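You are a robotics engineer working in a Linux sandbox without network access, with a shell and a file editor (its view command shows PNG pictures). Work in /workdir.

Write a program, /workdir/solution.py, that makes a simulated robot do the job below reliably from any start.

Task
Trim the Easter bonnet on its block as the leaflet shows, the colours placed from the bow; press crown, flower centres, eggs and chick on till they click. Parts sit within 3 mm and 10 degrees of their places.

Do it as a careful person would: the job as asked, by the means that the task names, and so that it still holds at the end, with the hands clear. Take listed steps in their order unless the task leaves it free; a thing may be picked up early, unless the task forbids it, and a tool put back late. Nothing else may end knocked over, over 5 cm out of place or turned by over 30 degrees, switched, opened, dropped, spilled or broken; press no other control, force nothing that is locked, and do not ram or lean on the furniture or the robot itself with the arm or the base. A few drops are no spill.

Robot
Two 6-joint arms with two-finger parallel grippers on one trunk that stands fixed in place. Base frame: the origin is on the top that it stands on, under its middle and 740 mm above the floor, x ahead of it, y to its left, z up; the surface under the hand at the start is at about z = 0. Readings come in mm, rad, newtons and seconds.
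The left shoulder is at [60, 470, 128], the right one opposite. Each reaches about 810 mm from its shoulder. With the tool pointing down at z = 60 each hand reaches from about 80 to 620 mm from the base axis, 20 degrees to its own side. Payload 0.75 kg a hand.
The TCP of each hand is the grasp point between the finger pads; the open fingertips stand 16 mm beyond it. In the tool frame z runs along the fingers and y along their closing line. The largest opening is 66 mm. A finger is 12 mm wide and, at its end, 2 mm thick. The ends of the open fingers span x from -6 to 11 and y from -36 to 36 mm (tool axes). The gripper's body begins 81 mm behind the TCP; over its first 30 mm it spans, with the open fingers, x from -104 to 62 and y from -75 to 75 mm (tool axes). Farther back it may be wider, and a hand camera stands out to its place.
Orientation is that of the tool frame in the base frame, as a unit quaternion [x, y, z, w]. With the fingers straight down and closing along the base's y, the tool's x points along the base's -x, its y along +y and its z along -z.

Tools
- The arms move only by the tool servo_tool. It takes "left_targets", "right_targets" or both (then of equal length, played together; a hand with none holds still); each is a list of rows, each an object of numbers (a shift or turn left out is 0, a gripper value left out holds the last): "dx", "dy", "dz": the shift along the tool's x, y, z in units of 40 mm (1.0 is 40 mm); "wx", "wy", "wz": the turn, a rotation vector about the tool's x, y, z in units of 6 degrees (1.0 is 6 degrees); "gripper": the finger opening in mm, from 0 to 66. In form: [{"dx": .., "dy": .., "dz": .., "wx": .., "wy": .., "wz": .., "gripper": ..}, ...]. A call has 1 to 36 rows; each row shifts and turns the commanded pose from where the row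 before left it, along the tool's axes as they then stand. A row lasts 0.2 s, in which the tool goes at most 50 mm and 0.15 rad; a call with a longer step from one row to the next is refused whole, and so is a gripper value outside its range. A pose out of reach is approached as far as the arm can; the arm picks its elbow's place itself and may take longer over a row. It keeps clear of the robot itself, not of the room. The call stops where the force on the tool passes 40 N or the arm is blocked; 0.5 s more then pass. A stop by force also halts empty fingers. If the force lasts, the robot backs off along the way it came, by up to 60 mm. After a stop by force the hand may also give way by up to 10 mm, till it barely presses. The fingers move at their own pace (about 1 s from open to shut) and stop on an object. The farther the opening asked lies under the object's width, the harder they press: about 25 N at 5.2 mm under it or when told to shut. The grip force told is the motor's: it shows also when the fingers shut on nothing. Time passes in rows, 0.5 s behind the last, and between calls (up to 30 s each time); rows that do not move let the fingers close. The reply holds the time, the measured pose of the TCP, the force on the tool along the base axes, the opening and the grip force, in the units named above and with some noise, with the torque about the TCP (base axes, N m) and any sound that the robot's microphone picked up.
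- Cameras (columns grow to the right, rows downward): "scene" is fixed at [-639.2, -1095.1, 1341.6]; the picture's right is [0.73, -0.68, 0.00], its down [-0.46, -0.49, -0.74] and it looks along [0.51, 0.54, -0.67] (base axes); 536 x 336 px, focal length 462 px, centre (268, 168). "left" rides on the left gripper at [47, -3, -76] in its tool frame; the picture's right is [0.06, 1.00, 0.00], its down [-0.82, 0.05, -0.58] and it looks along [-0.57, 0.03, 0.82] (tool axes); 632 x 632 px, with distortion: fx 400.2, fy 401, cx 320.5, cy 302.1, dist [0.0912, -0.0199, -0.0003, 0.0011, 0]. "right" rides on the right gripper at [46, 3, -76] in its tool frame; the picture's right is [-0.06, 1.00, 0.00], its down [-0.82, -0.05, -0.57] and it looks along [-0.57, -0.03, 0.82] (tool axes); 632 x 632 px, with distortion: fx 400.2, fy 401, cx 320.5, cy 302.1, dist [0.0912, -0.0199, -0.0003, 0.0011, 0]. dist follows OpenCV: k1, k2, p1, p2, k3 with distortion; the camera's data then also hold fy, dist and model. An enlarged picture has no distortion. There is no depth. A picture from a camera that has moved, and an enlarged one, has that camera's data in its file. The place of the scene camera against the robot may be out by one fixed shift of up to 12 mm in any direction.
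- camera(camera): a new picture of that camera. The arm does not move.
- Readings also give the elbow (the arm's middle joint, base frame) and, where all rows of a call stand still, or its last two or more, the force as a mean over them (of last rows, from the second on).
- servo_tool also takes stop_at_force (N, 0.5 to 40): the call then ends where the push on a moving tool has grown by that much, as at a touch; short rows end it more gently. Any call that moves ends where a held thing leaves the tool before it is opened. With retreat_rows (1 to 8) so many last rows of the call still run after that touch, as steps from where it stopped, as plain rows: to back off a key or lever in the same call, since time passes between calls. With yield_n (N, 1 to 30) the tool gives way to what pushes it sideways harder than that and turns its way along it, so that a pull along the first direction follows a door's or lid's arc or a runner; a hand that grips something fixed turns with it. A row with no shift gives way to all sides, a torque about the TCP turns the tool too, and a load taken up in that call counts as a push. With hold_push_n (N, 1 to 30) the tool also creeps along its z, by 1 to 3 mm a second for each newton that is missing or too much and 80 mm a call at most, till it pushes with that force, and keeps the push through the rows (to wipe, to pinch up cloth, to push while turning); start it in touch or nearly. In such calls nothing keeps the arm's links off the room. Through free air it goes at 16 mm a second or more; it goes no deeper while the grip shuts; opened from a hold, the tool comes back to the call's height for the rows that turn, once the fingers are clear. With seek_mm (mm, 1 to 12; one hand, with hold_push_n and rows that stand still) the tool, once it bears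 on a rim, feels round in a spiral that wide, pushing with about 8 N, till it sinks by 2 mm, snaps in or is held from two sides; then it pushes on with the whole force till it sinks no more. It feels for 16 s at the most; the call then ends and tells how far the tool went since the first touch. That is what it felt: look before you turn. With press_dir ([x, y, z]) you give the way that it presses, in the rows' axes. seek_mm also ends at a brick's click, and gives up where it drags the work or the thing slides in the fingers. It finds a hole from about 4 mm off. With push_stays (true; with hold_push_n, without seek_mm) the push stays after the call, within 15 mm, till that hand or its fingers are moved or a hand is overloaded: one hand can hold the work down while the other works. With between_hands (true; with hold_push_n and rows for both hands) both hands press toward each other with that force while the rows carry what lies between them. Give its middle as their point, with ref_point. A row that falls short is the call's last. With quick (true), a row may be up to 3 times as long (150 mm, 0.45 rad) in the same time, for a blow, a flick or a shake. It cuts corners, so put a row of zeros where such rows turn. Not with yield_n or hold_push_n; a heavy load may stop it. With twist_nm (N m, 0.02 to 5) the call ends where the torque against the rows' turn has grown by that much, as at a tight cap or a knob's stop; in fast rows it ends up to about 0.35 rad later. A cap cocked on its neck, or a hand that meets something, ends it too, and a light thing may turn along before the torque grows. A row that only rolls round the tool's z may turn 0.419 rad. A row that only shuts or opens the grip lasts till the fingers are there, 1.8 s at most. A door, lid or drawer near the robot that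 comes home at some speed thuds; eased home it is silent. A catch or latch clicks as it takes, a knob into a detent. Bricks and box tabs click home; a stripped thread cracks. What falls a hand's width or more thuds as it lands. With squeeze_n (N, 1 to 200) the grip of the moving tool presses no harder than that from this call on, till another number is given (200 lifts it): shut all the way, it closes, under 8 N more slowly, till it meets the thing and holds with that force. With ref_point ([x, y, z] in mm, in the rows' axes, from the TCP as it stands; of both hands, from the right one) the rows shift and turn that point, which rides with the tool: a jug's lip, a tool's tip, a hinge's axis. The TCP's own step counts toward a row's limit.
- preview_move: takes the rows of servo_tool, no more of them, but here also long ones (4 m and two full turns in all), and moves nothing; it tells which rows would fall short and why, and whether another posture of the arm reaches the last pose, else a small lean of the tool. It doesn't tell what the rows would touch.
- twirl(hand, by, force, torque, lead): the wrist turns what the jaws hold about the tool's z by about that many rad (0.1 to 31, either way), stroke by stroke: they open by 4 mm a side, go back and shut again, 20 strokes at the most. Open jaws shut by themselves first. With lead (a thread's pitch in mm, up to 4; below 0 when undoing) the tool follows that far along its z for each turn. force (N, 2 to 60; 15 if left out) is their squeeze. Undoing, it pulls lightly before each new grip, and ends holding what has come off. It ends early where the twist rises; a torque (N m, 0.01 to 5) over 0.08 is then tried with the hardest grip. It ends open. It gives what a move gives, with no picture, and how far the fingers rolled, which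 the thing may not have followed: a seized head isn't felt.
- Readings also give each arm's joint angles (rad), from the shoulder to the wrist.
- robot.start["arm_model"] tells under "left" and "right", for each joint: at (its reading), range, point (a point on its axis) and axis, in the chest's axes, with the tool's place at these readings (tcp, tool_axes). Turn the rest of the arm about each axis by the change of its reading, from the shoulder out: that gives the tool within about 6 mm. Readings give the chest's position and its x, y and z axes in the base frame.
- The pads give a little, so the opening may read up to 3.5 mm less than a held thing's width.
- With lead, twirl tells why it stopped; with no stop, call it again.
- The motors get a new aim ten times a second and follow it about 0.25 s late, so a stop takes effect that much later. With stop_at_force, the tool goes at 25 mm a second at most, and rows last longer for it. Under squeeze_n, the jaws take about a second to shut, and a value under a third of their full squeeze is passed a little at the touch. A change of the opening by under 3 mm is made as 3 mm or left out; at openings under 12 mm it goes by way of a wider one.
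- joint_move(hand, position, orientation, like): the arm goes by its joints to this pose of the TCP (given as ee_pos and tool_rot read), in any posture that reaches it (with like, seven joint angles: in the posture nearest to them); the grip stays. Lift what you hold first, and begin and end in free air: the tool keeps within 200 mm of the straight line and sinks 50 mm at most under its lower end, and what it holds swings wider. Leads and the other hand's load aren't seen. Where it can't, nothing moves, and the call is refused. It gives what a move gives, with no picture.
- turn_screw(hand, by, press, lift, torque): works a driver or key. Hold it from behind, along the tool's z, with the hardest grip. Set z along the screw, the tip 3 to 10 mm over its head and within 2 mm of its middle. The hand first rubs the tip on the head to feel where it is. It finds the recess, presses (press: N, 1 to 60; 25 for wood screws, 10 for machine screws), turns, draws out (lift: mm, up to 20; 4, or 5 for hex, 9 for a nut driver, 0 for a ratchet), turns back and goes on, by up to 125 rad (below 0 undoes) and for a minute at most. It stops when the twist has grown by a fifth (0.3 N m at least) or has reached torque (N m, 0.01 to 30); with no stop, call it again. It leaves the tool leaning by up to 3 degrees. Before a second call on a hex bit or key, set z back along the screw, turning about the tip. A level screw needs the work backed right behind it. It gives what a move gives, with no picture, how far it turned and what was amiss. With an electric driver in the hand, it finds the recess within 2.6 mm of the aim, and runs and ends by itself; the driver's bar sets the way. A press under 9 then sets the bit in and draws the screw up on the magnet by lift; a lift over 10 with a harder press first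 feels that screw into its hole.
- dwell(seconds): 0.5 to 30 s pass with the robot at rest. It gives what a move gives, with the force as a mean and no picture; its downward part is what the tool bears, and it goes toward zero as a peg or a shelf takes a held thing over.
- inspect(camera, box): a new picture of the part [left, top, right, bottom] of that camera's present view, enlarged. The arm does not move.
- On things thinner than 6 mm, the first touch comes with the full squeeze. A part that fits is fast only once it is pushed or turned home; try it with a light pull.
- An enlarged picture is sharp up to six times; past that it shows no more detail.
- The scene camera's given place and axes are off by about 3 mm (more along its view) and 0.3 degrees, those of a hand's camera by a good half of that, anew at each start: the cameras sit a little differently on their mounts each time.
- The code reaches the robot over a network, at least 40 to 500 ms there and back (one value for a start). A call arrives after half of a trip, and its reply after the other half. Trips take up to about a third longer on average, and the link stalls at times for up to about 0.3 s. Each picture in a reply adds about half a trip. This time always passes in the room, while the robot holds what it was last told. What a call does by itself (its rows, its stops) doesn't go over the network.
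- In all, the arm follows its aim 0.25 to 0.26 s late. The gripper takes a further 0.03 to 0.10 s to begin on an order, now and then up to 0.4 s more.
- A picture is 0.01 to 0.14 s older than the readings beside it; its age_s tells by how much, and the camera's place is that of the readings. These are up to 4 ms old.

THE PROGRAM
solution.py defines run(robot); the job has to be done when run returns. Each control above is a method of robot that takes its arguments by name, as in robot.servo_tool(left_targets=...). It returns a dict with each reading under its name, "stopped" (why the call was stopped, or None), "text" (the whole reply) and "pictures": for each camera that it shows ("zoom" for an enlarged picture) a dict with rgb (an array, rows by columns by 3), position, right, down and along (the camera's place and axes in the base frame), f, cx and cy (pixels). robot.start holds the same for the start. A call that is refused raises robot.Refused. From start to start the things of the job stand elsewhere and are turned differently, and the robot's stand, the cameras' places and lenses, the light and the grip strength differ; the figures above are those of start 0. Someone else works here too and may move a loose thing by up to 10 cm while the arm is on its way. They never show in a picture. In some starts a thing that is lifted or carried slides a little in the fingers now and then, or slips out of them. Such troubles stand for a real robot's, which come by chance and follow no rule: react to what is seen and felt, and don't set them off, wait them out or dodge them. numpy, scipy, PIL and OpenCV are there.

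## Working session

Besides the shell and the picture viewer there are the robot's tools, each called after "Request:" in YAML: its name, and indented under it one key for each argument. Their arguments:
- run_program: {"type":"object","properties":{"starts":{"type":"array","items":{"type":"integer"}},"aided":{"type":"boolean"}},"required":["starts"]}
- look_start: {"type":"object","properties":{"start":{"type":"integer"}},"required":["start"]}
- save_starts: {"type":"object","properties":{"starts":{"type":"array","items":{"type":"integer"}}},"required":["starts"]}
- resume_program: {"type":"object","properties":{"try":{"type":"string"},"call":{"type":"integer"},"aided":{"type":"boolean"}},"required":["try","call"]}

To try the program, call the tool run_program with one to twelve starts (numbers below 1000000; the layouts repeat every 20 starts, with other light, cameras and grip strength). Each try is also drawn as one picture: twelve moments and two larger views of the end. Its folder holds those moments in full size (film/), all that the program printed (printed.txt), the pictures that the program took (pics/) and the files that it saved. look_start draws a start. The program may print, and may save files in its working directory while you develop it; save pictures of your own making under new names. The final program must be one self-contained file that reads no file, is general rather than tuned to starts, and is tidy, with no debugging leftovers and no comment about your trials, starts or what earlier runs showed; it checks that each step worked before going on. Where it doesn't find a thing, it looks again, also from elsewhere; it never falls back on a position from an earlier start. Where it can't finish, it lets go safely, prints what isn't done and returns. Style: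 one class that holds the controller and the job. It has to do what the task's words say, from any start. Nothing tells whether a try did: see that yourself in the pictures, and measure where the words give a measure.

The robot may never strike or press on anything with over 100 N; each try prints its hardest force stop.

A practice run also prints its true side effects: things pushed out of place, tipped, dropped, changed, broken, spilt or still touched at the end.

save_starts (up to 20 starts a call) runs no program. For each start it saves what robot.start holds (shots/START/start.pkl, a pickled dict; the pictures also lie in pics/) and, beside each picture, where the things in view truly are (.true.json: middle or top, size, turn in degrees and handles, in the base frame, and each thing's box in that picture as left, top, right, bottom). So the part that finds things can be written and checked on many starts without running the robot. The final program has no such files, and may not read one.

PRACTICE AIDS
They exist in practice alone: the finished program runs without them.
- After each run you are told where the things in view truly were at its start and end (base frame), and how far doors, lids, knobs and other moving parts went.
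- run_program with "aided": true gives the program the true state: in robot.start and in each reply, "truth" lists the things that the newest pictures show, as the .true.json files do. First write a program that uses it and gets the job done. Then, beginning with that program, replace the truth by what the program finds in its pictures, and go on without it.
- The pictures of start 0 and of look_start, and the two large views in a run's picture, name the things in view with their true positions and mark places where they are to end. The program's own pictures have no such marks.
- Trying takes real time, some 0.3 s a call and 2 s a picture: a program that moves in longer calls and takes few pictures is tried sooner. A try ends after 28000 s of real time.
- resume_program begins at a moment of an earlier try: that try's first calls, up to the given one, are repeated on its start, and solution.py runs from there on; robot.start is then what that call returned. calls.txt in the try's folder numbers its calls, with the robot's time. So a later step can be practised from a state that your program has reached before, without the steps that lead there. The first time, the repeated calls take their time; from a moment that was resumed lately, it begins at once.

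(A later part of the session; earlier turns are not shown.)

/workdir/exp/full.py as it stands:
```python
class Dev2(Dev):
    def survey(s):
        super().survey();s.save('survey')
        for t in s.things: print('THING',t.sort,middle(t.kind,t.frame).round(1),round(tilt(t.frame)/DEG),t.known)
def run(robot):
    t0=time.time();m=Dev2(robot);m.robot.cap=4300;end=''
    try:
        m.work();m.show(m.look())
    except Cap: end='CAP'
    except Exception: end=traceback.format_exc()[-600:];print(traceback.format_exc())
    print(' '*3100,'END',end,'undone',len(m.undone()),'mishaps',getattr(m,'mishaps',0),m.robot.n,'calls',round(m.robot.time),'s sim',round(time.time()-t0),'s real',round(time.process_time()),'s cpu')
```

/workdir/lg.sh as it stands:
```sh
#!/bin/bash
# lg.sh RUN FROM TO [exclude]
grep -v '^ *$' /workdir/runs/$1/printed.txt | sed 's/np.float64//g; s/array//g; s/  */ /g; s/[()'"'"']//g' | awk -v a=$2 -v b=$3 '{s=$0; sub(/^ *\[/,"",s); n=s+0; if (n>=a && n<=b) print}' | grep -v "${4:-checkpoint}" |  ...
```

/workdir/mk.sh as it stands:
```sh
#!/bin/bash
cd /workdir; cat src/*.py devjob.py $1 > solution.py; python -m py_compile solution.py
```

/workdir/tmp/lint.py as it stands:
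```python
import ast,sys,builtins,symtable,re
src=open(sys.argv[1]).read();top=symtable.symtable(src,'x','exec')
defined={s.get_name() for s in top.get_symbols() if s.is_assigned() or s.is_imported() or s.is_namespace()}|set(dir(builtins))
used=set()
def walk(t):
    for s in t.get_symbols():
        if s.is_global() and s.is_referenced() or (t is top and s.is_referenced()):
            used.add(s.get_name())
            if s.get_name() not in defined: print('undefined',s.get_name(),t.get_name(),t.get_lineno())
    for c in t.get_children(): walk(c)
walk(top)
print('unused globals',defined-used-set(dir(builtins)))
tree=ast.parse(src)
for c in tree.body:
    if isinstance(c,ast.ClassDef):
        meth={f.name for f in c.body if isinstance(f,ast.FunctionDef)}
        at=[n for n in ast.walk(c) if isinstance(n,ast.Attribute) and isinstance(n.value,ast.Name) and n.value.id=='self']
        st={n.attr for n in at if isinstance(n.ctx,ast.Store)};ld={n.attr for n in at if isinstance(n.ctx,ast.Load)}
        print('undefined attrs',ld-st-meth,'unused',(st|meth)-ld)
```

```bash
cd /workdir; ./lg.sh 065_start15 480 2000 'x' >/dev/null; grep -E "DONE|not down|nudge|MISHAP|JAMMED|move |TEXT" runs/065_start15/printed.txt | awk -F'[][ ]' '$2>480 || $4>480' | cut -c1-150 | sed "s/[(),']//g" | tail -n +1 | head -90
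```

```text
[59 183s r] move brim straw None centre gold inf [431.9    7.02   6.39] 84.25
[59 183s r] nudge 9.29 [431.9    7.02   6.39] right [18.5  32.04  0.  ] 45.0
[73 228s r] move brim straw None centre gold 29.23 left False 12.07 86.0 [454.2   31.17   5.37] 88.7
[88 265s l] not down -0.26
[97 302s r] move brim straw None centre gold 34.25 left False 12.03 86.0 [454.07  31.91   6.37] 89.11
[113 342s l] not down 0.32
[122 379s r] move brim straw None centre gold 39.01 left False 12.08 86.0 [454.06  31.85   6.04] 88.58
[139 421s l] not down 0.17
[148 458s r] move brim straw None centre gold 51.12 left False 41.0 86.0 [454.57  31.22   6.14] 99.56
[177 535s r] move brim straw None brim straw 3.49 left True 0.25 0.0 [231.9  260.52  13.01] 0.25
[214 609s l] DONE brim straw None
[216 612s l] move crown straw None crown straw 2.48 left True 0.17 0.13 [491.1   96.87  25.91] 0.25
[232 648s l] not down 7.63
[238 664s l] move crown straw None crown straw 2.45 left True 12.05 0.13 [491.54  97.01  24.74] 1.09
[275 724s l] DONE crown straw None
[275 724s l] move band lilac None band lilac 2.62 left True 0.22 0.07 [484.34 254.85   7.11] 0.45
[290 767s l] move band lilac None band lilac 2.68 left True 0.03 0.07 [412.03 228.15   5.43] 0.96
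[323 823s l] DONE band lilac None
[323 823s l] move leaf green 80 leaf green 2.15 left True 0.25 0.15 [195.06 -31.13   6.03] 0.38
[354 878s l] DONE leaf green 80
[354 878s l] move leaf green 200 leaf green 2.96 right True 0.48 0.14 [ 247.58 -199.74    5.89] 0.48
[405 974s r] DONE leaf green 200
[405 974s r] move leaf green 320 leaf green 10.46 right False 0.49 0.0 [  94.03 -197.35    5.85] 0.9
[429 1018s r] move leaf green 320 leaf green 2.52 left True 0.0 0.03 [168.43  58.21   6.  ] 0.0
[463 1081s l] DONE leaf green 320
[463 1081s l] move large pink 80 large pink 3.5 right True 12.03 0.11 [ 345.31 -232.04    8.52] 0.97
[537 1248s r] DONE large pink 80
[537 1248s r] move large lilac 200 large lilac 2.54 right True 12.0 0.5 [ 377.72 -347.57    8.24] 0.47
[572 1319s r] DONE large lilac 200
[572 1319s r] move large purple 320 large purple 9.68 right False 0.2 0.0 [ 424.3  -190.09    8.14] 0.38
[594 1360s r] move large purple 320 large purple 2.47 left True 0.0 0.36 [214.5  -75.81   8.5 ] 0.0
[633 1450s l] DONE large purple 320
[633 1450s l] move small purple 80 small purple 2.61 right True 12.0 0.25 [354.03 -77.     7.45] 0.56
[667 1515s r] DONE small purple 80
[667 1515s r] move small white 200 small white 2.59 right True 12.0 0.13 [121.45 -28.87   8.67] 0.1
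[700 1569s r] DONE small white 200
[700 1569s r] move small pink 320 small pink 9.39 right False 0.67 0.0 [ 469.7  -371.02    8.02] 1.1
[724 1618s r] move small pink 320 small pink 2.06 left True 0.0 0.05 [183.85 -31.79   8.5 ] 0.0
[761 1688s l] DONE small pink 320
[766 1716s r] move centre gold 80 centre gold 13.48 right False 41.0 0.0 [ 417.7  -115.62    5.41] 88.01
[795 1787s r] move centre gold 80 centre gold 2.26 right True 12.0 0.23 [ 379.4  -227.06   12.  ] 0.0
  [831] TEXT [heard: snap] [heard]
[836 1866s r] DONE centre gold 80
[841 1891s r] move centre gold 200 centre gold 19.17 right False 46.0 0.0 [ 539.3  -323.64    5.08] 86.35
[869 1963s r] move centre gold 200 centre gold 2.15 right True 12.0 0.26 [ 364.47 -332.96   12.  ] 0.0
  [906] TEXT [heard: snap] [heard]
[911 2041s r] DONE centre gold 200
[911 2041s r] move centre gold 320 centre gold 28.22 left False 12.54 86.0 [459.62  27.26   8.03] 77.46
[929 2111s r] move centre gold 320 centre gold 69.34 left False 12.28 86.0 [459.47  26.11   8.1 ] 87.36
[942 2174s r] move centre gold 320 centre gold inf [459.54  26.72   7.7 ] 87.12
[942 2174s r] nudge 14.06 [459.54  26.72   7.7 ] left [  0. -37.   0.] 45.0
[962 2253s r] move centre gold 320 centre gold 25.74 right False 41.0 0.0 [462.59  -5.59   6.14] 88.51
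[976 2293s r] not down 5.11
[984 2325s r] move centre gold 320 centre gold 26.61 right False 41.0 0.0 [462.37  -5.88   5.57] 87.19
[995 2352s r] not down 4.8
[1001 2374s r] move centre gold 320 centre gold 30.49 right False 34.0 0.0 [462.4   -5.81   5.34] 87.52
[1001 2374s r] nudge -3.14 [462.4   -5.81   5.34] right [-33.5  -58.02   0.  ] 25.0
[1015 2420s r] move centre gold 320 centre gold 29.41 right False 34.0 0.0 [462.28  -6.05   5.69] 87.37
[1026 2446s r] not down 4.83
[1034 2480s r] move centre gold 320 centre gold 32.09 right False 51.0 0.0 [462.44  -5.98   5.4 ] 86.79
[1055 2526s r] not down 5.29
[1061 2548s r] move centre gold 320 centre gold 41.52 right False 34.0 0.0 [462.78  -4.63   4.74] 89.22
[1076 2584s r] not down 5.14
[1084 2616s r] move centre gold 320 centre gold 36.67 right False 41.0 0.0 [462.13  -6.     5.81] 87.62
[1096 2644s r] not down 4.97
[1102 2665s r] move centre gold 320 centre gold 46.11 right False 41.0 0.0 [462.8   -4.74   4.62] 88.38
[1102 2665s r] nudge 6.8 [462.8   -4.74   4.62] right [-33.5  -58.02   0.  ] 25.0
[1118 2717s r] move centre gold 320 centre gold 22.7 right False 0.0 86.0 [450.27 -59.54   4.21] 85.24
[1153 2794s r] move centre gold 320 centre gold 14.67 right False 34.0 0.0 [186.25 109.24   5.68] 87.92
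[1174 2838s r] move centre gold 320 centre gold 2.03 left True 0.0 0.27 [200.21 -60.62  12.  ] 0.0
  [1218] TEXT [heard: snap] [heard]
[1223 2930s l] DONE centre gold 320
[1228 2948s r] move egg blue 20 egg blue 24.91 right False 0.0 100.0 [ 278.33 -350.53    9.4 ] 97.73
[1257 3013s r] move egg blue 20 egg blue 15.19 right False 46.0 0.0 [ 396.88 -194.62    8.74] 98.16
[1281 3066s r] move egg blue 20 egg blue 2.84 left True 12.0 0.13 [229.71 -90.99  17.  ] 0.0
  [1323] TEXT [heard: snap] [heard]
[1326 3154s l] DONE egg blue 20
[1333 3178s r] move egg orange 140 egg orange 21.33 right False 12.0 100.0 [ 197.8  -362.23    9.06] 98.01
[1367 3246s r] move egg orange 140 egg orange 13.85 right False 46.0 0.0 [ 351.15 -210.26    8.62] 98.09
[1387 3289s r] move egg orange 140 egg orange 1.5 right True 0.0 0.43 [ 274.7  -120.56   17.  ] 0.0
  [1439] TEXT [heard: snap] [heard]
[1442 3392s r] DONE egg orange 140
[1447 3408s r] move egg lime 260 egg lime 35.28 right False 24.43 100.0 [ 536.29 -239.81    9.58] 98.48
[1472 3457s r] move egg lime 260 egg lime 22.6 right False 0.0 100.0 [ 424.96 -319.21    8.5 ] 97.83
[1497 3504s r] move egg lime 260 egg lime 15.7 right False 46.0 0.0 [217.21 -88.35   8.46] 98.75
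[1519 3556s r] move egg lime 260 egg lime 2.93 left True 12.0 0.24 [214.97 -76.49  17.  ] 0.0
  [1565] TEXT [heard: snap] [heard]
[1568 3652s l] DONE egg lime 260
[1568 3652s l] move nest brown None nest brown 2.15 left True 0.14 0.14 [354.7  415.42   5.67] 0.77
[1601 3712s l] DONE nest brown None
```

```bash
cd /workdir; cat src/*.py > tmp/all.py; python tmp/lint.py tmp/all.py; ./mk.sh exp/full.py; cp -r src old/src_g
```

```text
unused globals {'run'}
undefined attrs set() unused {'work', '__init__'}
```

Request:
run_program:
  starts: [1,4,31,39,34,22,43,25,29,36,37,38]
  aided: true

```text
start 1: the program ran to its end; ended at 2993 s after 1386 calls; force stops 0; side effects: none; picture: runs/069_start1/film.png
truly, at the start (base frame, mm): wooden hat block middle [333.0, 22.0, 34.0], turned -109.0 degrees; bonnet brim middle [273.0, 273.0, 13.0], turned 158.0 degrees; lilac hatband middle [484.0, 201.0, 7.0], turned 101.0 degrees; yarn nest middle [496.0, 314.0, 7.0], turned 171.0 degrees; felt leaf ring middle [232.0, -133.0, 6.0], turned -94.0 degrees; large pink flower middle [404.0, -320.0, 9.0], turned -6.0 degrees; small purple flower middle [444.0, -392.0, 9.0], turned 35.0 degrees; felt leaf ring middle [215.0, -341.0, 6.0], turned -99.0 degrees; large lilac flower middle [292.0, -342.0, 9.0], turned 165.0 degrees; small white flower middle [154.0, -62.0, 9.0], turned -121.0 degrees; felt leaf ring middle [141.0, -223.0, 6.0], turned 149.0 degrees; large purple flower middle [307.0, -158.0, 9.0], turned -5.0 degrees; small pink flower middle [283.0, -244.0, 9.0], turned -179.0 degrees; bonnet crown middle [480.0, 63.0, 26.0], turned -98.0 degrees; felt chick middle [480.0, 393.0, 12.0], turned 7.0 degrees; flower centre middle [419.0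, 244.0, 8.0], turned -168.0 degrees
truly, at the end (base frame, mm): bonnet brim middle [334.0, 23.0, 53.0], turned 165.0 degrees; lilac hatband middle [333.0, 23.0, 50.0], turned 158.0 degrees; yarn nest middle [334.0, 23.0, 86.0], turned 174.0 degrees; felt leaf ring middle [273.0, 51.0, 49.0], turned -14.0 degrees; large pink flower middle [273.0, 51.0, 55.0], turned 16.0 degrees; small purple flower middle [273.0, 51.0, 58.0], turned -15.0 degrees; felt leaf ring middle [387.0, 61.0, 49.0], turned -135.0 degrees; large lilac flower middle [339.0, -43.0, 55.0], turned 135.0 degrees; small white flower middle [339.0, -43.0, 58.0], turned -134.0 degrees; felt leaf ring middle [339.0, -43.0, 49.0], turned 166.0 degrees; large purple flower middle [387.0, 61.0, 55.0], turned -104.0 degrees; small pink flower middle [387.0, 61.0, 58.0], turned 45.0 degrees; bonnet crown middle [334.0, 23.0, 69.0], turned -107.0 degrees; felt chick middle [334.0, 23.0, 103.0], turned 160.0 degrees; flower centre middle [274.0, 51.0, 65.0], turned -173.0 degrees; blue felt egg middle [328.0, 89.0, 60.0], turned -39.0 degrees
                                                                                                                                                                                                                                                                                                                                                                                                                                                                                                                                                                                                                                                                                                                                                                                                                                                                                                                                                                                                                                                                                                                                                                                                                                                                                                                          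                                                                                                                                                                                                                                                                                                                                                                                                                                                                                                                                                                                                                                                                                                                                                                                                                                                                                                                                                                                                                                                                                                                                                                                                      END  undone 0 mishaps 3 1386 calls 2993 s sim 3510 s real 438 s cpu

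start 4: the program ran to its end; ended at 3088 s after 1363 calls; force stops 0; side effects: none; picture: runs/069_start4/film.png
truly, at the start (base frame, mm): wooden hat block middle [332.0, 36.0, 34.0], turned -90.0 degrees; bonnet brim middle [200.0, 257.0, 13.0], turned -99.0 degrees; lilac hatband middle [484.0, 205.0, 7.0], turned 79.0 degrees; yarn nest middle [377.0, 357.0, 7.0], turned 118.0 degrees; felt leaf ring middle [331.0, -113.0, 6.0], turned -102.0 degrees; large pink flower middle [63.0, -131.0, 9.0], turned -43.0 degrees; small purple flower middle [285.0, -260.0, 9.0], turned -68.0 degrees; felt leaf ring middle [212.0, -219.0, 6.0], turned -93.0 degrees; large lilac flower middle [190.0, -38.0, 9.0], turned -82.0 degrees; small white flower middle [398.0, -329.0, 9.0], turned 76.0 degrees; felt leaf ring middle [124.0, -332.0, 6.0], turned 143.0 degrees; large purple flower middle [354.0, -215.0, 9.0], turned 102.0 degrees; small pink flower middle [410.0, -137.0, 9.0], turned -87.0 degrees; bonnet crown middle [469.0, 93.0, 26.0], turned -100.0 degrees; felt chick middle [375.0, 176.0, 12.0], turned -3.0 degrees; blue felt egg middle [296.0, -345.0, 12.0], turned 63.0 degrees
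truly, at the end (base frame, mm): bonnet brim middle [333.0, 35.0, 53.0], turned -94.0 degrees; lilac hatband middle [332.0, 35.0, 50.0], turned 73.0 degrees; yarn nest middle [333.0, 35.0, 86.0], turned 114.0 degrees; felt leaf ring middle [396.0, 53.0, 49.0], turned -94.0 degrees; large pink flower middle [316.0, -29.0, 55.0], turned -2.0 degrees; small purple flower middle [316.0, -29.0, 58.0], turned -91.0 degrees; felt leaf ring middle [316.0, -29.0, 49.0], turned -95.0 degrees; large lilac flower middle [396.0, 53.0, 55.0], turned -65.0 degrees; small white flower middle [396.0, 53.0, 58.0], turned -37.0 degrees; felt leaf ring middle [285.0, 81.0, 49.0], turned 27.0 degrees; large purple flower middle [285.0, 81.0, 55.0], turned -125.0 degrees; small pink flower middle [285.0, 81.0, 58.0], turned 143.0 degrees; bonnet crown middle [333.0, 35.0, 69.0], turned -104.0 degrees; felt chick middle [333.0, 35.0, 103.0], turned -95.0 degrees; flower centre middle [285.0, 81.0, 65.0], turned 111.0 degrees; blue felt egg middle [269.0, 17.0, 60.0], turned -54.0 degrees
                                                                                                                                                                                                                                                                                                                                                                                                                                                                                                                                                                                                                                                                                                                                                                                                                                                                                                                                                                                                                                                                                                                                                                                                                                                                                                                                                                   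                                                                                                                                                                                                                                                                                                                                                                                                                                                                                                                                                                                                                                                                                                                                                                                                                                                                                                                                                                                                                                                                                                                                                             END  undone 0 mishaps 0 1363 calls 3088 s sim 3485 s real 414 s cpu

start 31: the program ran to its end; ended at 3035 s after 1294 calls; force stops 0; side effects: none; picture: runs/069_start31/film.png
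truly, at the start (base frame, mm): wooden hat block middle [326.0, 161.0, 34.0], turned -78.0 degrees; bonnet brim middle [278.0, 387.0, 13.0], turned 106.0 degrees; lilac hatband middle [468.0, 339.0, 7.0], turned -83.0 degrees; yarn nest middle [454.0, 430.0, 7.0], turned -106.0 degrees; felt leaf ring middle [251.0, -5.0, 6.0], turned -95.0 degrees; large pink flower middle [325.0, -214.0, 9.0], turned 152.0 degrees; small purple flower middle [543.0, -270.0, 9.0], turned -13.0 degrees; felt leaf ring middle [256.0, -106.0, 6.0], turned -102.0 degrees; large lilac flower middle [460.0, -253.0, 9.0], turned 108.0 degrees; small white flower middle [169.0, 143.0, 9.0], turned -172.0 degrees; felt leaf ring middle [123.0, -227.0, 6.0], turned 52.0 degrees; large purple flower middle [340.0, -20.0, 9.0], turned -58.0 degrees; small pink flower middle [95.0, 103.0, 9.0], turned 111.0 degrees; bonnet crown middle [471.0, 208.0, 26.0], turned -108.0 degrees; felt chick middle [474.0, 499.0, 12.0], turned -84.0 degrees; flower centre middle [491.0, 137.0, 8.0], turned 29.0 degrees
truly, at the end (base frame, mm): bonnet brim middle [327.0, 160.0, 53.0], turned 105.0 degrees; lilac hatband middle [327.0, 160.0, 50.0], turned -101.0 degrees; yarn nest middle [327.0, 159.0, 86.0], turned -118.0 degrees; felt leaf ring middle [322.0, 226.0, 49.0], turned -73.0 degrees; large pink flower middle [321.0, 226.0, 55.0], turned 136.0 degrees; small purple flower middle [321.0, 226.0, 58.0], turned -14.0 degrees; felt leaf ring middle [273.0, 123.0, 49.0], turned 166.0 degrees; large lilac flower middle [272.0, 122.0, 55.0], turned -166.0 degrees; small white flower middle [272.0, 122.0, 58.0], turned 166.0 degrees; felt leaf ring middle [387.0, 132.0, 49.0], turned 45.0 degrees;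 large purple flower middle [387.0, 132.0, 55.0], turned -104.0 degrees; small pink flower middle [387.0, 132.0, 58.0], turned 107.0 degrees; bonnet crown middle [327.0, 160.0, 69.0], turned -109.0 degrees; felt chick middle [327.0, 160.0, 103.0], turned 105.0 degrees; flower centre middle [386.0, 132.0, 65.0], turned 71.0 degrees; blue felt egg middle [381.0, 197.0, 60.0], turned -74.0 degrees
                                                                                                                                                                                                                                                                                                                                                                                                                                                                                                                                                                                                                                                                                                                                                                                                                                                                                                                                                                                                                                                                                                                                                                                                                                                                                                                                                                                                                                                                                                                                                                                                                                                                                                                                                                                                                                                                                                                                                                                                                                                                                  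                                                                                                                                                                                                                                                                                                                                                                                                                                              END  undone 0 mishaps 0 1294 calls 3034 s sim 3389 s real 411 s cpu

start 39: the program ran to its end; ended at 3398 s after 1450 calls; force stops 0; side effects: none; picture: runs/069_start39/film.png
truly, at the start (base frame, mm): wooden hat block middle [333.0, -16.0, 34.0], turned -81.0 degrees; bonnet brim middle [218.0, 228.0, 13.0], turned 5.0 degrees; lilac hatband middle [483.0, 159.0, 7.0], turned -91.0 degrees; yarn nest middle [394.0, 301.0, 7.0], turned -82.0 degrees; felt leaf ring middle [182.0, -58.0, 6.0], turned -89.0 degrees; large pink flower middle [109.0, -155.0, 9.0], turned 96.0 degrees; small purple flower middle [399.0, -254.0, 9.0], turned 54.0 degrees; felt leaf ring middle [254.0, -227.0, 6.0], turned 174.0 degrees; large lilac flower middle [322.0, -382.0, 9.0], turned 99.0 degrees; small white flower middle [340.0, -168.0, 9.0], turned -61.0 degrees; large purple flower middle [475.0, -427.0, 9.0], turned -34.0 degrees; small pink flower middle [479.0, -351.0, 9.0], turned -26.0 degrees; bonnet crown middle [399.0, 135.0, 26.0], turned -79.0 degrees; felt chick middle [417.0, 209.0, 12.0], turned -48.0 degrees; flower centre middle [322.0, -223.0, 8.0], turned 21.0 degrees; blue felt egg middle [293.0, -250.0, 12.0], turned 18.0 degrees
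truly, at the end (base frame, mm): wooden hat block middle [333.0, -16.0, 34.0], turned -81.0 degrees; bonnet brim middle [333.0, -15.0, 53.0], turned 123.0 degrees; lilac hatband middle [332.0, -15.0, 50.0], turned -30.0 degrees; yarn nest middle [333.0, -15.0, 86.0], turned 7.0 degrees; felt leaf ring middle [306.0, 46.0, 49.0], turned -176.0 degrees; large pink flower middle [306.0, 46.0, 55.0], turned 34.0 degrees; small purple flower middle [306.0, 46.0, 58.0], turned 4.0 degrees; felt leaf ring middle [293.0, -68.0, 49.0], turned 64.0 degrees; large lilac flower middle [293.0, -68.0, 55.0], turned 95.0 degrees; small white flower middle [293.0, -68.0, 58.0], turned -54.0 degrees; felt leaf ring middle [398.0, -22.0, 49.0], turned -116.0 degrees; large purple flower middle [398.0, -22.0, 55.0], turned 35.0 degrees; small pink flower middle [398.0, -22.0, 58.0], turned -55.0 degrees; bonnet crown middle [333.0, -15.0, 69.0], turned -139.0 degrees; felt chick middle [333.0, -15.0, 103.0], turned 124.0 degrees; flower centre middle [398.0, -23.0, 65.0], turned -6.0 degrees
                                                                                                                                                                                                                                                                                                                                                                                                                                                                                                                                                                                                                                                                                                                                                                                                                                                                                                                                                                                                                                                                                                                                                                                                                                                                                                                                                           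                                                                                                                                                                                                                                                                                                                                                                                                                                                                                                                                                                                                                                                                                                                                                                                                                                                                                                                                                                                                                                                                                                                                                                     END  undone 0 mishaps 4 1450 calls 3398 s sim 3789 s real 461 s cpu

start 34: the program ran to its end; ended at 2626 s after 1212 calls; force stops 0; side effects: none; picture: runs/069_start34/film.png
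truly, at the start (base frame, mm): wooden hat block middle [345.0, 129.0, 34.0], turned -91.0 degrees; bonnet brim middle [247.0, 333.0, 13.0], turned -84.0 degrees; lilac hatband middle [434.0, 305.0, 7.0], turned -66.0 degrees; yarn nest middle [425.0, 471.0, 7.0], turned -19.0 degrees; felt leaf ring middle [167.0, 90.0, 6.0], turned 102.0 degrees; large pink flower middle [326.0, -135.0, 9.0], turned -67.0 degrees; small purple flower middle [407.0, -205.0, 9.0], turned -76.0 degrees; felt leaf ring middle [191.0, -74.0, 6.0], turned 171.0 degrees; large lilac flower middle [408.0, -135.0, 9.0], turned 17.0 degrees; small white flower middle [81.0, 68.0, 9.0], turned 41.0 degrees; felt leaf ring middle [59.0, -112.0, 6.0], turned -97.0 degrees; large purple flower middle [279.0, -2.0, 9.0], turned -19.0 degrees; small pink flower middle [171.0, -171.0, 9.0], turned -27.0 degrees; bonnet crown middle [482.0, 170.0, 26.0], turned -77.0 degrees; felt chick middle [435.0, 369.0, 12.0], turned -128.0 degrees; flower centre middle [389.0, -67.0, 8.0], turned 57.0 degrees
truly, at the end (base frame, mm): wooden hat block middle [346.0, 129.0, 34.0], turned -91.0 degrees; bonnet brim middle [346.0, 130.0, 53.0], turned -88.0 degrees; lilac hatband middle [345.0, 130.0, 50.0], turned -60.0 degrees; yarn nest middle [345.0, 130.0, 86.0], turned -17.0 degrees; felt leaf ring middle [336.0, 64.0, 49.0], turned 153.0 degrees; large pink flower middle [337.0, 64.0, 55.0], turned -116.0 degrees; small purple flower middle [337.0, 64.0, 58.0], turned 33.0 degrees; felt leaf ring middle [406.0, 155.0, 49.0], turned 93.0 degrees; large lilac flower middle [406.0, 155.0, 55.0], turned 2.0 degrees; small white flower middle [406.0, 155.0, 58.0], turned 92.0 degrees; felt leaf ring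 middle [293.0, 170.0, 49.0], turned 33.0 degrees; large purple flower middle [293.0, 170.0, 55.0], turned -116.0 degrees; small pink flower middle [293.0, 170.0, 58.0], turned -87.0 degrees; bonnet crown middle [346.0, 130.0, 69.0], turned -76.0 degrees; felt chick middle [346.0, 130.0, 103.0], turned -91.0 degrees; blue felt egg middle [284.0, 105.0, 60.0], turned -37.0 degrees
                                                                                                                                                                                                                                                                                                                                                                                                                                                                                                                                                                                                                                                                                                                                                                                                                                                                                                                                                                                                                                                                                                                                                                                                                                                                                                                                                                                                                                                                                                                                                                                                                                                                                                                                                                                                                                                                                                                                                                                                                                                                                                 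                                                                                                                                                                                                                                                                                                                                                                                                                               END  undone 0 mishaps 0 1212 calls 2626 s sim 2985 s real 318 s cpu

start 22: the program ran to its end; ended at 2672 s after 1224 calls; force stops 0; side effects: none; picture: runs/069_start22/film.png
truly, at the start (base frame, mm): wooden hat block middle [339.0, 68.0, 34.0], turned -103.0 degrees; bonnet brim middle [220.0, 348.0, 13.0], turned -92.0 degrees; lilac hatband middle [449.0, 230.0, 7.0], turned -31.0 degrees; yarn nest middle [391.0, 452.0, 7.0], turned -59.0 degrees; felt leaf ring middle [194.0, -85.0, 6.0], turned -80.0 degrees; large pink flower middle [424.0, -306.0, 9.0], turned 20.0 degrees; small purple flower middle [193.0, -156.0, 9.0], turned 179.0 degrees; felt leaf ring middle [101.0, -153.0, 6.0], turned 127.0 degrees; large lilac flower middle [335.0, -262.0, 9.0], turned -73.0 degrees; small white flower middle [155.0, -344.0, 9.0], turned -75.0 degrees; felt leaf ring middle [248.0, -300.0, 6.0], turned -57.0 degrees; large purple flower middle [173.0, 29.0, 9.0], turned -15.0 degrees; small pink flower middle [346.0, -130.0, 9.0], turned -29.0 degrees; bonnet crown middle [492.0, 399.0, 26.0], turned 147.0 degrees; felt chick middle [431.0, 306.0, 12.0], turned -84.0 degrees; flower centre middle [296.0, -178.0, 8.0], turned 33.0 degrees
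truly, at the end (base frame, mm): bonnet brim middle [340.0, 68.0, 53.0], turned -92.0 degrees; lilac hatband middle [340.0, 68.0, 50.0], turned -46.0 degrees; yarn nest middle [340.0, 67.0, 86.0], turned -77.0 degrees; felt leaf ring middle [326.0, 3.0, 49.0], turned -93.0 degrees; large pink flower middle [326.0, 3.0, 55.0], turned 0.0 degrees; small purple flower middle [326.0, 3.0, 58.0], turned 151.0 degrees; felt leaf ring middle [402.0, 88.0, 49.0], turned 148.0 degrees; large lilac flower middle [402.0, 88.0, 55.0], turned -62.0 degrees; small white flower middle [402.0, 88.0, 58.0], turned -94.0 degrees; felt leaf ring middle [291.0, 112.0, 49.0], turned 148.0 degrees; large purple flower middle [291.0, 112.0, 55.0], turned -2.0 degrees; small pink flower middle [291.0, 112.0, 58.0], turned -94.0 degrees; bonnet crown middle [340.0, 68.0, 69.0], turned 147.0 degrees; felt chick middle [340.0, 68.0, 103.0], turned -97.0 degrees; flower centre middle [403.0, 88.0, 65.0], turned -54.0 degrees; blue felt egg middle [277.0, 48.0, 60.0], turned -50.0 degrees
                                                                                                                                                                                                                                                                                                                                                                                                                                                                                                                                                                                                                                                                                                                                                                                                                                                                                                                                                                                                                                                                                                                                                                                                                                                                                                                                                                        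                                                                                                                                                                                                                                                                                                                                                                                                                                                                                                                                                                                                                                                                                                                                                                                                                                                                                                                                                                                                                                                                                                                                                        END  undone 0 mishaps 0 1224 calls 2671 s sim 3115 s real 337 s cpu

start 43: the program ran to its end; ended at 3121 s after 1432 calls; force stops 0; side effects: none; picture: runs/069_start43/film.png
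truly, at the start (base frame, mm): wooden hat block middle [326.0, 140.0, 34.0], turned -95.0 degrees; bonnet brim middle [302.0, 361.0, 13.0], turned -106.0 degrees; lilac hatband middle [476.0, 275.0, 7.0], turned -80.0 degrees; yarn nest middle [483.0, 442.0, 7.0], turned 112.0 degrees; felt leaf ring middle [251.0, -21.0, 6.0], turned -84.0 degrees; large pink flower middle [377.0, -107.0, 9.0], turned -100.0 degrees; small purple flower middle [88.0, -86.0, 9.0], turned -65.0 degrees; felt leaf ring middle [105.0, 16.0, 6.0], turned -175.0 degrees; large lilac flower middle [352.0, -190.0, 9.0], turned 0.0 degrees; small white flower middle [417.0, -10.0, 9.0], turned 131.0 degrees; felt leaf ring middle [244.0, -231.0, 6.0], turned -159.0 degrees; large purple flower middle [335.0, -27.0, 9.0], turned -42.0 degrees; small pink flower middle [155.0, -67.0, 9.0], turned -74.0 degrees; bonnet crown middle [462.0, 188.0, 26.0], turned -80.0 degrees; felt chick middle [421.0, 554.0, 12.0], turned 96.0 degrees; flower centre middle [487.0, 349.0, 8.0], turned 132.0 degrees
truly, at the end (base frame, mm): wooden hat block middle [326.0, 139.0, 34.0], turned -95.0 degrees; bonnet brim middle [326.0, 139.0, 53.0], turned -110.0 degrees; lilac hatband middle [325.0, 140.0, 50.0], turned -83.0 degrees; yarn nest middle [326.0, 139.0, 86.0], turned 108.0 degrees; felt leaf ring middle [293.0, 82.0, 49.0], turned -109.0 degrees; large pink flower middle [293.0, 82.0, 55.0], turned -75.0 degrees; small purple flower middle [294.0, 82.0, 58.0], turned -46.0 degrees; felt leaf ring middle [391.0, 140.0, 49.0], turned -169.0 degrees; large lilac flower middle [392.0, 140.0, 55.0], turned -19.0 degrees; small white flower middle [392.0, 140.0, 58.0], turned -170.0 degrees; felt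 leaf ring middle [292.0, 196.0, 49.0], turned -49.0 degrees; large purple flower middle [292.0, 196.0, 55.0], turned -79.0 degrees; small pink flower middle [292.0, 196.0, 58.0], turned -107.0 degrees; bonnet crown middle [326.0, 139.0, 69.0], turned -89.0 degrees; felt chick middle [326.0, 139.0, 103.0], turned -109.0 degrees; flower centre middle [292.0, 196.0, 65.0], turned 59.0 degrees
                                                                                                                                                                                                                                                                                                                                                                                                                                                                                                                                                                                                                                                                                                                                                                                                                                                                                                                                                                                                                                                                                                                                                                                                                                                                                                                                                                                                                                                                                                                                                                                                                                                                                                                                                                                                                                                                                                                                                                                                                                                                                      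                                                                                                                                                                                                                                                                                                                                                                                                                                          END  undone 0 mishaps 0 1432 calls 3121 s sim 3510 s real 433 s cpu

start 25: the program ran to its end; ended at 3237 s after 1340 calls; force stops 0; side effects: none; picture: runs/069_start25/film.png
truly, at the start (base frame, mm): wooden hat block middle [326.0, 137.0, 34.0], turned -91.0 degrees; bonnet brim middle [318.0, 331.0, 13.0], turned -89.0 degrees; lilac hatband middle [499.0, 308.0, 7.0], turned -87.0 degrees; yarn nest middle [477.0, 383.0, 7.0], turned -7.0 degrees; felt leaf ring middle [247.0, -21.0, 6.0], turned -92.0 degrees; large pink flower middle [190.0, -278.0, 9.0], turned 78.0 degrees; small purple flower middle [327.0, -263.0, 9.0], turned 88.0 degrees; felt leaf ring middle [115.0, -38.0, 6.0], turned -55.0 degrees; large lilac flower middle [111.0, 87.0, 9.0], turned -179.0 degrees; small white flower middle [340.0, -163.0, 9.0], turned 163.0 degrees; felt leaf ring middle [253.0, -178.0, 6.0], turned -56.0 degrees; large purple flower middle [356.0, 3.0, 9.0], turned 4.0 degrees; small pink flower middle [357.0, -65.0, 9.0], turned 16.0 degrees; bonnet crown middle [474.0, 211.0, 26.0], turned -78.0 degrees; felt chick middle [339.0, 482.0, 12.0], turned 99.0 degrees; flower centre middle [419.0, -187.0, 8.0], turned -96.0 degrees
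truly, at the end (base frame, mm): wooden hat block middle [326.0, 136.0, 34.0], turned -91.0 degrees; bonnet brim middle [327.0, 136.0, 53.0], turned -96.0 degrees; lilac hatband middle [328.0, 136.0, 50.0], turned -4.0 degrees; yarn nest middle [328.0, 136.0, 86.0], turned -14.0 degrees; felt leaf ring middle [310.0, 73.0, 49.0], turned -96.0 degrees; large pink flower middle [309.0, 73.0, 55.0], turned -65.0 degrees; small purple flower middle [310.0, 73.0, 58.0], turned -155.0 degrees; felt leaf ring middle [392.0, 153.0, 49.0], turned -36.0 degrees; large lilac flower middle [392.0, 153.0, 55.0], turned 174.0 degrees; small white flower middle [392.0, 153.0, 58.0], turned 143.0 degrees; felt leaf ring middle [281.0, 183.0, 49.0], turned -95.0 degrees; large purple flower middle [281.0, 183.0, 55.0], turned 54.0 degrees; small pink flower middle [281.0, 183.0, 58.0], turned 90.0 degrees; bonnet crown middle [327.0, 136.0, 69.0], turned -85.0 degrees; felt chick middle [327.0, 136.0, 103.0], turned -96.0 degrees; flower centre middle [309.0, 73.0, 65.0], turned -74.0 degrees
                                                                                                                                                                                                                                                                                                                                                                                                                                                                                                                                                                                                                                                                                                                                                                                                                                                                                                                                                                                                                                                                                                                                                                                                                                                                                                                                                        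                                                                                                                                                                                                                                                                                                                                                                                                                                                                                                                                                                                                                                                                                                                                                                                                                                                                                                                                                                                                                                                                                                                                                                        END  undone 0 mishaps 0 1340 calls 3237 s sim 3572 s real 378 s cpu

start 29: the program ran to its end; ended at 3091 s after 1486 calls; force stops 0; side effects: none; picture: runs/069_start29/film.png
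truly, at the start (base frame, mm): wooden hat block middle [319.0, 23.0, 34.0], turned -96.0 degrees; bonnet brim middle [151.0, 236.0, 13.0], turned 172.0 degrees; lilac hatband middle [321.0, 207.0, 7.0], turned 48.0 degrees; yarn nest middle [426.0, 386.0, 7.0], turned 77.0 degrees; felt leaf ring middle [144.0, 66.0, 6.0], turned -104.0 degrees; large pink flower middle [44.0, -112.0, 9.0], turned -96.0 degrees; small purple flower middle [206.0, -276.0, 9.0], turned 21.0 degrees; felt leaf ring middle [102.0, -30.0, 6.0], turned 88.0 degrees; large lilac flower middle [390.0, -233.0, 9.0], turned -32.0 degrees; small white flower middle [278.0, -256.0, 9.0], turned -132.0 degrees; felt leaf ring middle [234.0, -361.0, 6.0], turned 33.0 degrees; large purple flower middle [358.0, -125.0, 9.0], turned 80.0 degrees; small pink flower middle [336.0, -362.0, 9.0], turned -37.0 degrees; bonnet crown middle [487.0, 83.0, 26.0], turned -83.0 degrees; felt chick middle [376.0, 470.0, 12.0], turned 122.0 degrees; flower centre middle [499.0, 292.0, 8.0], turned -49.0 degrees
truly, at the end (base frame, mm): bonnet brim middle [301.0, 87.0, 53.0], turned 175.0 degrees; lilac hatband middle [301.0, 87.0, 50.0], turned 14.0 degrees; yarn nest middle [300.0, 87.0, 86.0], turned 89.0 degrees; felt leaf ring middle [237.0, 104.0, 49.0], turned -125.0 degrees; large pink flower middle [237.0, 104.0, 55.0], turned 145.0 degrees; small purple flower middle [237.0, 104.0, 58.0], turned 115.0 degrees; felt leaf ring middle [348.0, 133.0, 49.0], turned 176.0 degrees; large lilac flower middle [317.0, 23.0, 55.0], turned -36.0 degrees; small white flower middle [317.0, 23.0, 58.0], turned -126.0 degrees; felt leaf ring middle [317.0, 23.0, 49.0], turned 54.0 degrees; large purple flower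 middle [347.0, 133.0, 55.0], turned 40.0 degrees; small pink flower middle [347.0, 133.0, 58.0], turned 120.0 degrees; bonnet crown middle [301.0, 87.0, 69.0], turned -74.0 degrees; felt chick middle [301.0, 87.0, 103.0], turned 179.0 degrees; blue felt egg middle [284.0, 150.0, 60.0], turned -151.0 degrees; orange felt egg middle [254.0, 40.0, 60.0], turned 145.0 degrees
                                                                                                                                                                                                                                                                                                                                                                                                                                                                                                                                                                                                                                                                                                                                                                                                                                                                                                                                                                                                                                                                                                                                                                                                                                                                                                                                                                                                                                                                                                                                                                                                                                                                                                                                                                                                                                                                                                                                                                                                                                                                                                        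                                                                                                                                                                                                                                                                                                                                                                                                                        END  undone 0 mishaps 0 1486 calls 3091 s sim 3618 s real 440 s cpu

start 36: the program ran to its end; ended at 2917 s after 1206 calls; force stops 0; side effects: none; picture: runs/069_start36/film.png
truly, at the start (base frame, mm): wooden hat block middle [329.0, 236.0, 34.0], turned -96.0 degrees; bonnet brim middle [281.0, 443.0, 13.0], turned -94.0 degrees; lilac hatband middle [466.0, 391.0, 7.0], turned -90.0 degrees; yarn nest middle [434.0, 547.0, 7.0], turned 65.0 degrees; felt leaf ring middle [131.0, -18.0, 6.0], turned 110.0 degrees; large pink flower middle [316.0, 10.0, 9.0], turned -76.0 degrees; small purple flower middle [410.0, -34.0, 9.0], turned -51.0 degrees; felt leaf ring middle [76.0, 162.0, 6.0], turned 125.0 degrees; large lilac flower middle [340.0, -67.0, 9.0], turned -75.0 degrees; small white flower middle [379.0, 113.0, 9.0], turned -172.0 degrees; felt leaf ring middle [165.0, -130.0, 6.0], turned 64.0 degrees; large purple flower middle [295.0, 102.0, 9.0], turned -74.0 degrees; small pink flower middle [192.0, 119.0, 9.0], turned -65.0 degrees; bonnet crown middle [470.0, 294.0, 26.0], turned -91.0 degrees; felt chick middle [303.0, 604.0, 12.0], turned -110.0 degrees; flower centre middle [509.0, 509.0, 8.0], turned 77.0 degrees
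truly, at the end (base frame, mm): wooden hat block middle [329.0, 236.0, 34.0], turned -97.0 degrees; bonnet brim middle [329.0, 237.0, 53.0], turned -92.0 degrees; lilac hatband middle [329.0, 237.0, 50.0], turned -95.0 degrees; yarn nest middle [329.0, 237.0, 86.0], turned 66.0 degrees; felt leaf ring middle [391.0, 258.0, 49.0], turned 89.0 degrees; large pink flower middle [315.0, 172.0, 55.0], turned -61.0 degrees; small purple flower middle [316.0, 172.0, 58.0], turned -90.0 degrees; felt leaf ring middle [316.0, 172.0, 49.0], turned 151.0 degrees; large lilac flower middle [391.0, 258.0, 55.0], turned -2.0 degrees; small white flower middle [392.0, 258.0, 58.0], turned 149.0 degrees; felt leaf ring middle [279.0, 281.0, 49.0], turned 88.0 degrees; large purple flower middle [279.0, 281.0, 55.0], turned -2.0 degrees; small pink flower middle [280.0, 281.0, 58.0], turned -91.0 degrees; bonnet crown middle [329.0, 237.0, 69.0], turned -95.0 degrees; felt chick middle [329.0, 237.0, 103.0], turned -93.0 degrees; flower centre middle [315.0, 172.0, 65.0], turned -124.0 degrees
                                                                                                                                                                                                                                                                                                                                                                                                                                                                                                                                                                                                                                                                                                                                                                                                                                                                                                                                                                                                                                                                                                                                                                                                                                                                                                                                                      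                                                                                                                                                                                                                                                                                                                                                                                                                                                                                                                                                                                                                                                                                                                                                                                                                                                                                                                                                                                                                                                                                                                                                                          END  undone 0 mishaps 1 1206 calls 2916 s sim 3632 s real 474 s cpu

start 37: the program ran to its end; ended at 2712 s after 1188 calls; force stops 0; side effects: none; picture: runs/069_start37/film.png
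truly, at the start (base frame, mm): wooden hat block middle [321.0, 341.0, 34.0], turned -84.0 degrees; bonnet brim middle [323.0, 538.0, 13.0], turned -90.0 degrees; lilac hatband middle [484.0, 558.0, 7.0], turned 95.0 degrees; yarn nest middle [385.0, 753.0, 7.0], turned -152.0 degrees; felt leaf ring middle [155.0, 247.0, 6.0], turned -74.0 degrees; large pink flower middle [64.0, 175.0, 9.0], turned -77.0 degrees; small purple flower middle [463.0, -53.0, 9.0], turned -157.0 degrees; felt leaf ring middle [225.0, 155.0, 6.0], turned -85.0 degrees; large lilac flower middle [384.0, -20.0, 9.0], turned -9.0 degrees; small white flower middle [423.0, 184.0, 9.0], turned -81.0 degrees; felt leaf ring middle [166.0, 15.0, 6.0], turned -19.0 degrees; large purple flower middle [332.0, 168.0, 9.0], turned -76.0 degrees; small pink flower middle [308.0, 48.0, 9.0], turned -154.0 degrees; bonnet crown middle [479.0, 409.0, 26.0], turned -79.0 degrees; felt chick middle [482.0, 677.0, 12.0], turned 24.0 degrees; flower centre middle [202.0, 432.0, 8.0], turned 121.0 degrees
truly, at the end (base frame, mm): bonnet brim middle [322.0, 341.0, 53.0], turned -89.0 degrees; lilac hatband middle [322.0, 342.0, 50.0], turned -142.0 degrees; yarn nest middle [322.0, 341.0, 86.0], turned -153.0 degrees; felt leaf ring middle [384.0, 365.0, 49.0], turned 31.0 degrees; large pink flower middle [312.0, 276.0, 55.0], turned -61.0 degrees; small purple flower middle [312.0, 276.0, 58.0], turned -92.0 degrees; felt leaf ring middle [312.0, 276.0, 49.0], turned -88.0 degrees; large lilac flower middle [384.0, 366.0, 55.0], turned -58.0 degrees; small white flower middle [384.0, 366.0, 58.0], turned -89.0 degrees; felt leaf ring middle [271.0, 383.0, 49.0], turned -149.0 degrees; large purple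 flower middle [271.0, 383.0, 55.0], turned -59.0 degrees; small pink flower middle [271.0, 383.0, 58.0], turned -150.0 degrees; bonnet crown middle [322.0, 341.0, 69.0], turned -75.0 degrees; felt chick middle [322.0, 341.0, 103.0], turned -88.0 degrees; flower centre middle [271.0, 383.0, 65.0], turned -164.0 degrees; blue felt egg middle [261.0, 317.0, 60.0], turned -17.0 degrees
                                                                                                                                                                                                                                                                                                                                                                                                                                                                                                                                                                                                                                                                                                                                                                                                                                                                                                                                                                                                                                                                                                                                                                                                                                                                                                                                                                                                                                                                                                                                                                                                                                                                                                                                                                                                                                                                                                                                                                                                                                                                                              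                                                                                                                                                                                                                                                                                                                                                                                                                                  END  undone 0 mishaps 1 1188 calls 2712 s sim 3479 s real 499 s cpu

start 38: the program ran to its end; ended at 3057 s after 1332 calls; force stops 0; side effects: none; picture: runs/069_start38/film.png
truly, at the start (base frame, mm): wooden hat block middle [314.0, 238.0, 34.0], turned -99.0 degrees; bonnet brim middle [306.0, 466.0, 13.0], turned -95.0 degrees; lilac hatband middle [484.0, 522.0, 7.0], turned -105.0 degrees; yarn nest middle [439.0, 609.0, 7.0], turned -178.0 degrees; felt leaf ring middle [245.0, 77.0, 6.0], turned -83.0 degrees; large pink flower middle [365.0, -64.0, 9.0], turned -107.0 degrees; small purple flower middle [173.0, -6.0, 9.0], turned -152.0 degrees; felt leaf ring middle [239.0, -189.0, 6.0], turned -179.0 degrees; large lilac flower middle [382.0, -141.0, 9.0], turned -165.0 degrees; small white flower middle [114.0, 133.0, 9.0], turned 17.0 degrees; felt leaf ring middle [160.0, -78.0, 6.0], turned 102.0 degrees; large purple flower middle [345.0, 98.0, 9.0], turned -40.0 degrees; small pink flower middle [363.0, 24.0, 9.0], turned -171.0 degrees; bonnet crown middle [466.0, 285.0, 26.0], turned 154.0 degrees; felt chick middle [391.0, 680.0, 12.0], turned 12.0 degrees; flower centre middle [484.0, 398.0, 8.0], turned -147.0 degrees
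truly, at the end (base frame, mm): bonnet brim middle [309.0, 240.0, 53.0], turned -94.0 degrees; lilac hatband middle [310.0, 239.0, 50.0], turned -65.0 degrees; yarn nest middle [309.0, 240.0, 86.0], turned -168.0 degrees; felt leaf ring middle [293.0, 175.0, 49.0], turned -94.0 degrees; large pink flower middle [293.0, 175.0, 55.0], turned -2.0 degrees; small purple flower middle [293.0, 175.0, 58.0], turned -153.0 degrees; felt leaf ring middle [261.0, 285.0, 49.0], turned -33.0 degrees; large lilac flower middle [373.0, 258.0, 55.0], turned -123.0 degrees; small white flower middle [373.0, 258.0, 58.0], turned 27.0 degrees; felt leaf ring middle [373.0, 258.0, 49.0], turned 146.0 degrees; large purple flower middle [262.0, 286.0, 55.0], turned -5.0 degrees; small pink flower middle [262.0, 286.0, 58.0], turned -155.0 degrees; bonnet crown middle [309.0, 240.0, 69.0], turned 155.0 degrees; felt chick middle [309.0, 240.0, 103.0], turned -97.0 degrees; blue felt egg middle [246.0, 221.0, 60.0], turned -134.0 degrees; orange felt egg middle [357.0, 194.0, 60.0], turned -90.0 degrees
                                                                                                                                                                                                                                                                                                                                                                                                                                                                                                                                                                                                                                                                                                                                                                                                                                                                                                                                                                                                                                                                                                                                                                                                                                                                                                                                                 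                                                                                                                                                                                                                                                                                                                                                                                                                                                                                                                                                                                                                                                                                                                                                                                                                                                                                                                                                                                                                                                                                                                                                                               END  undone 0 mishaps 0 1332 calls 3057 s sim 3502 s real 397 s cpu
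```

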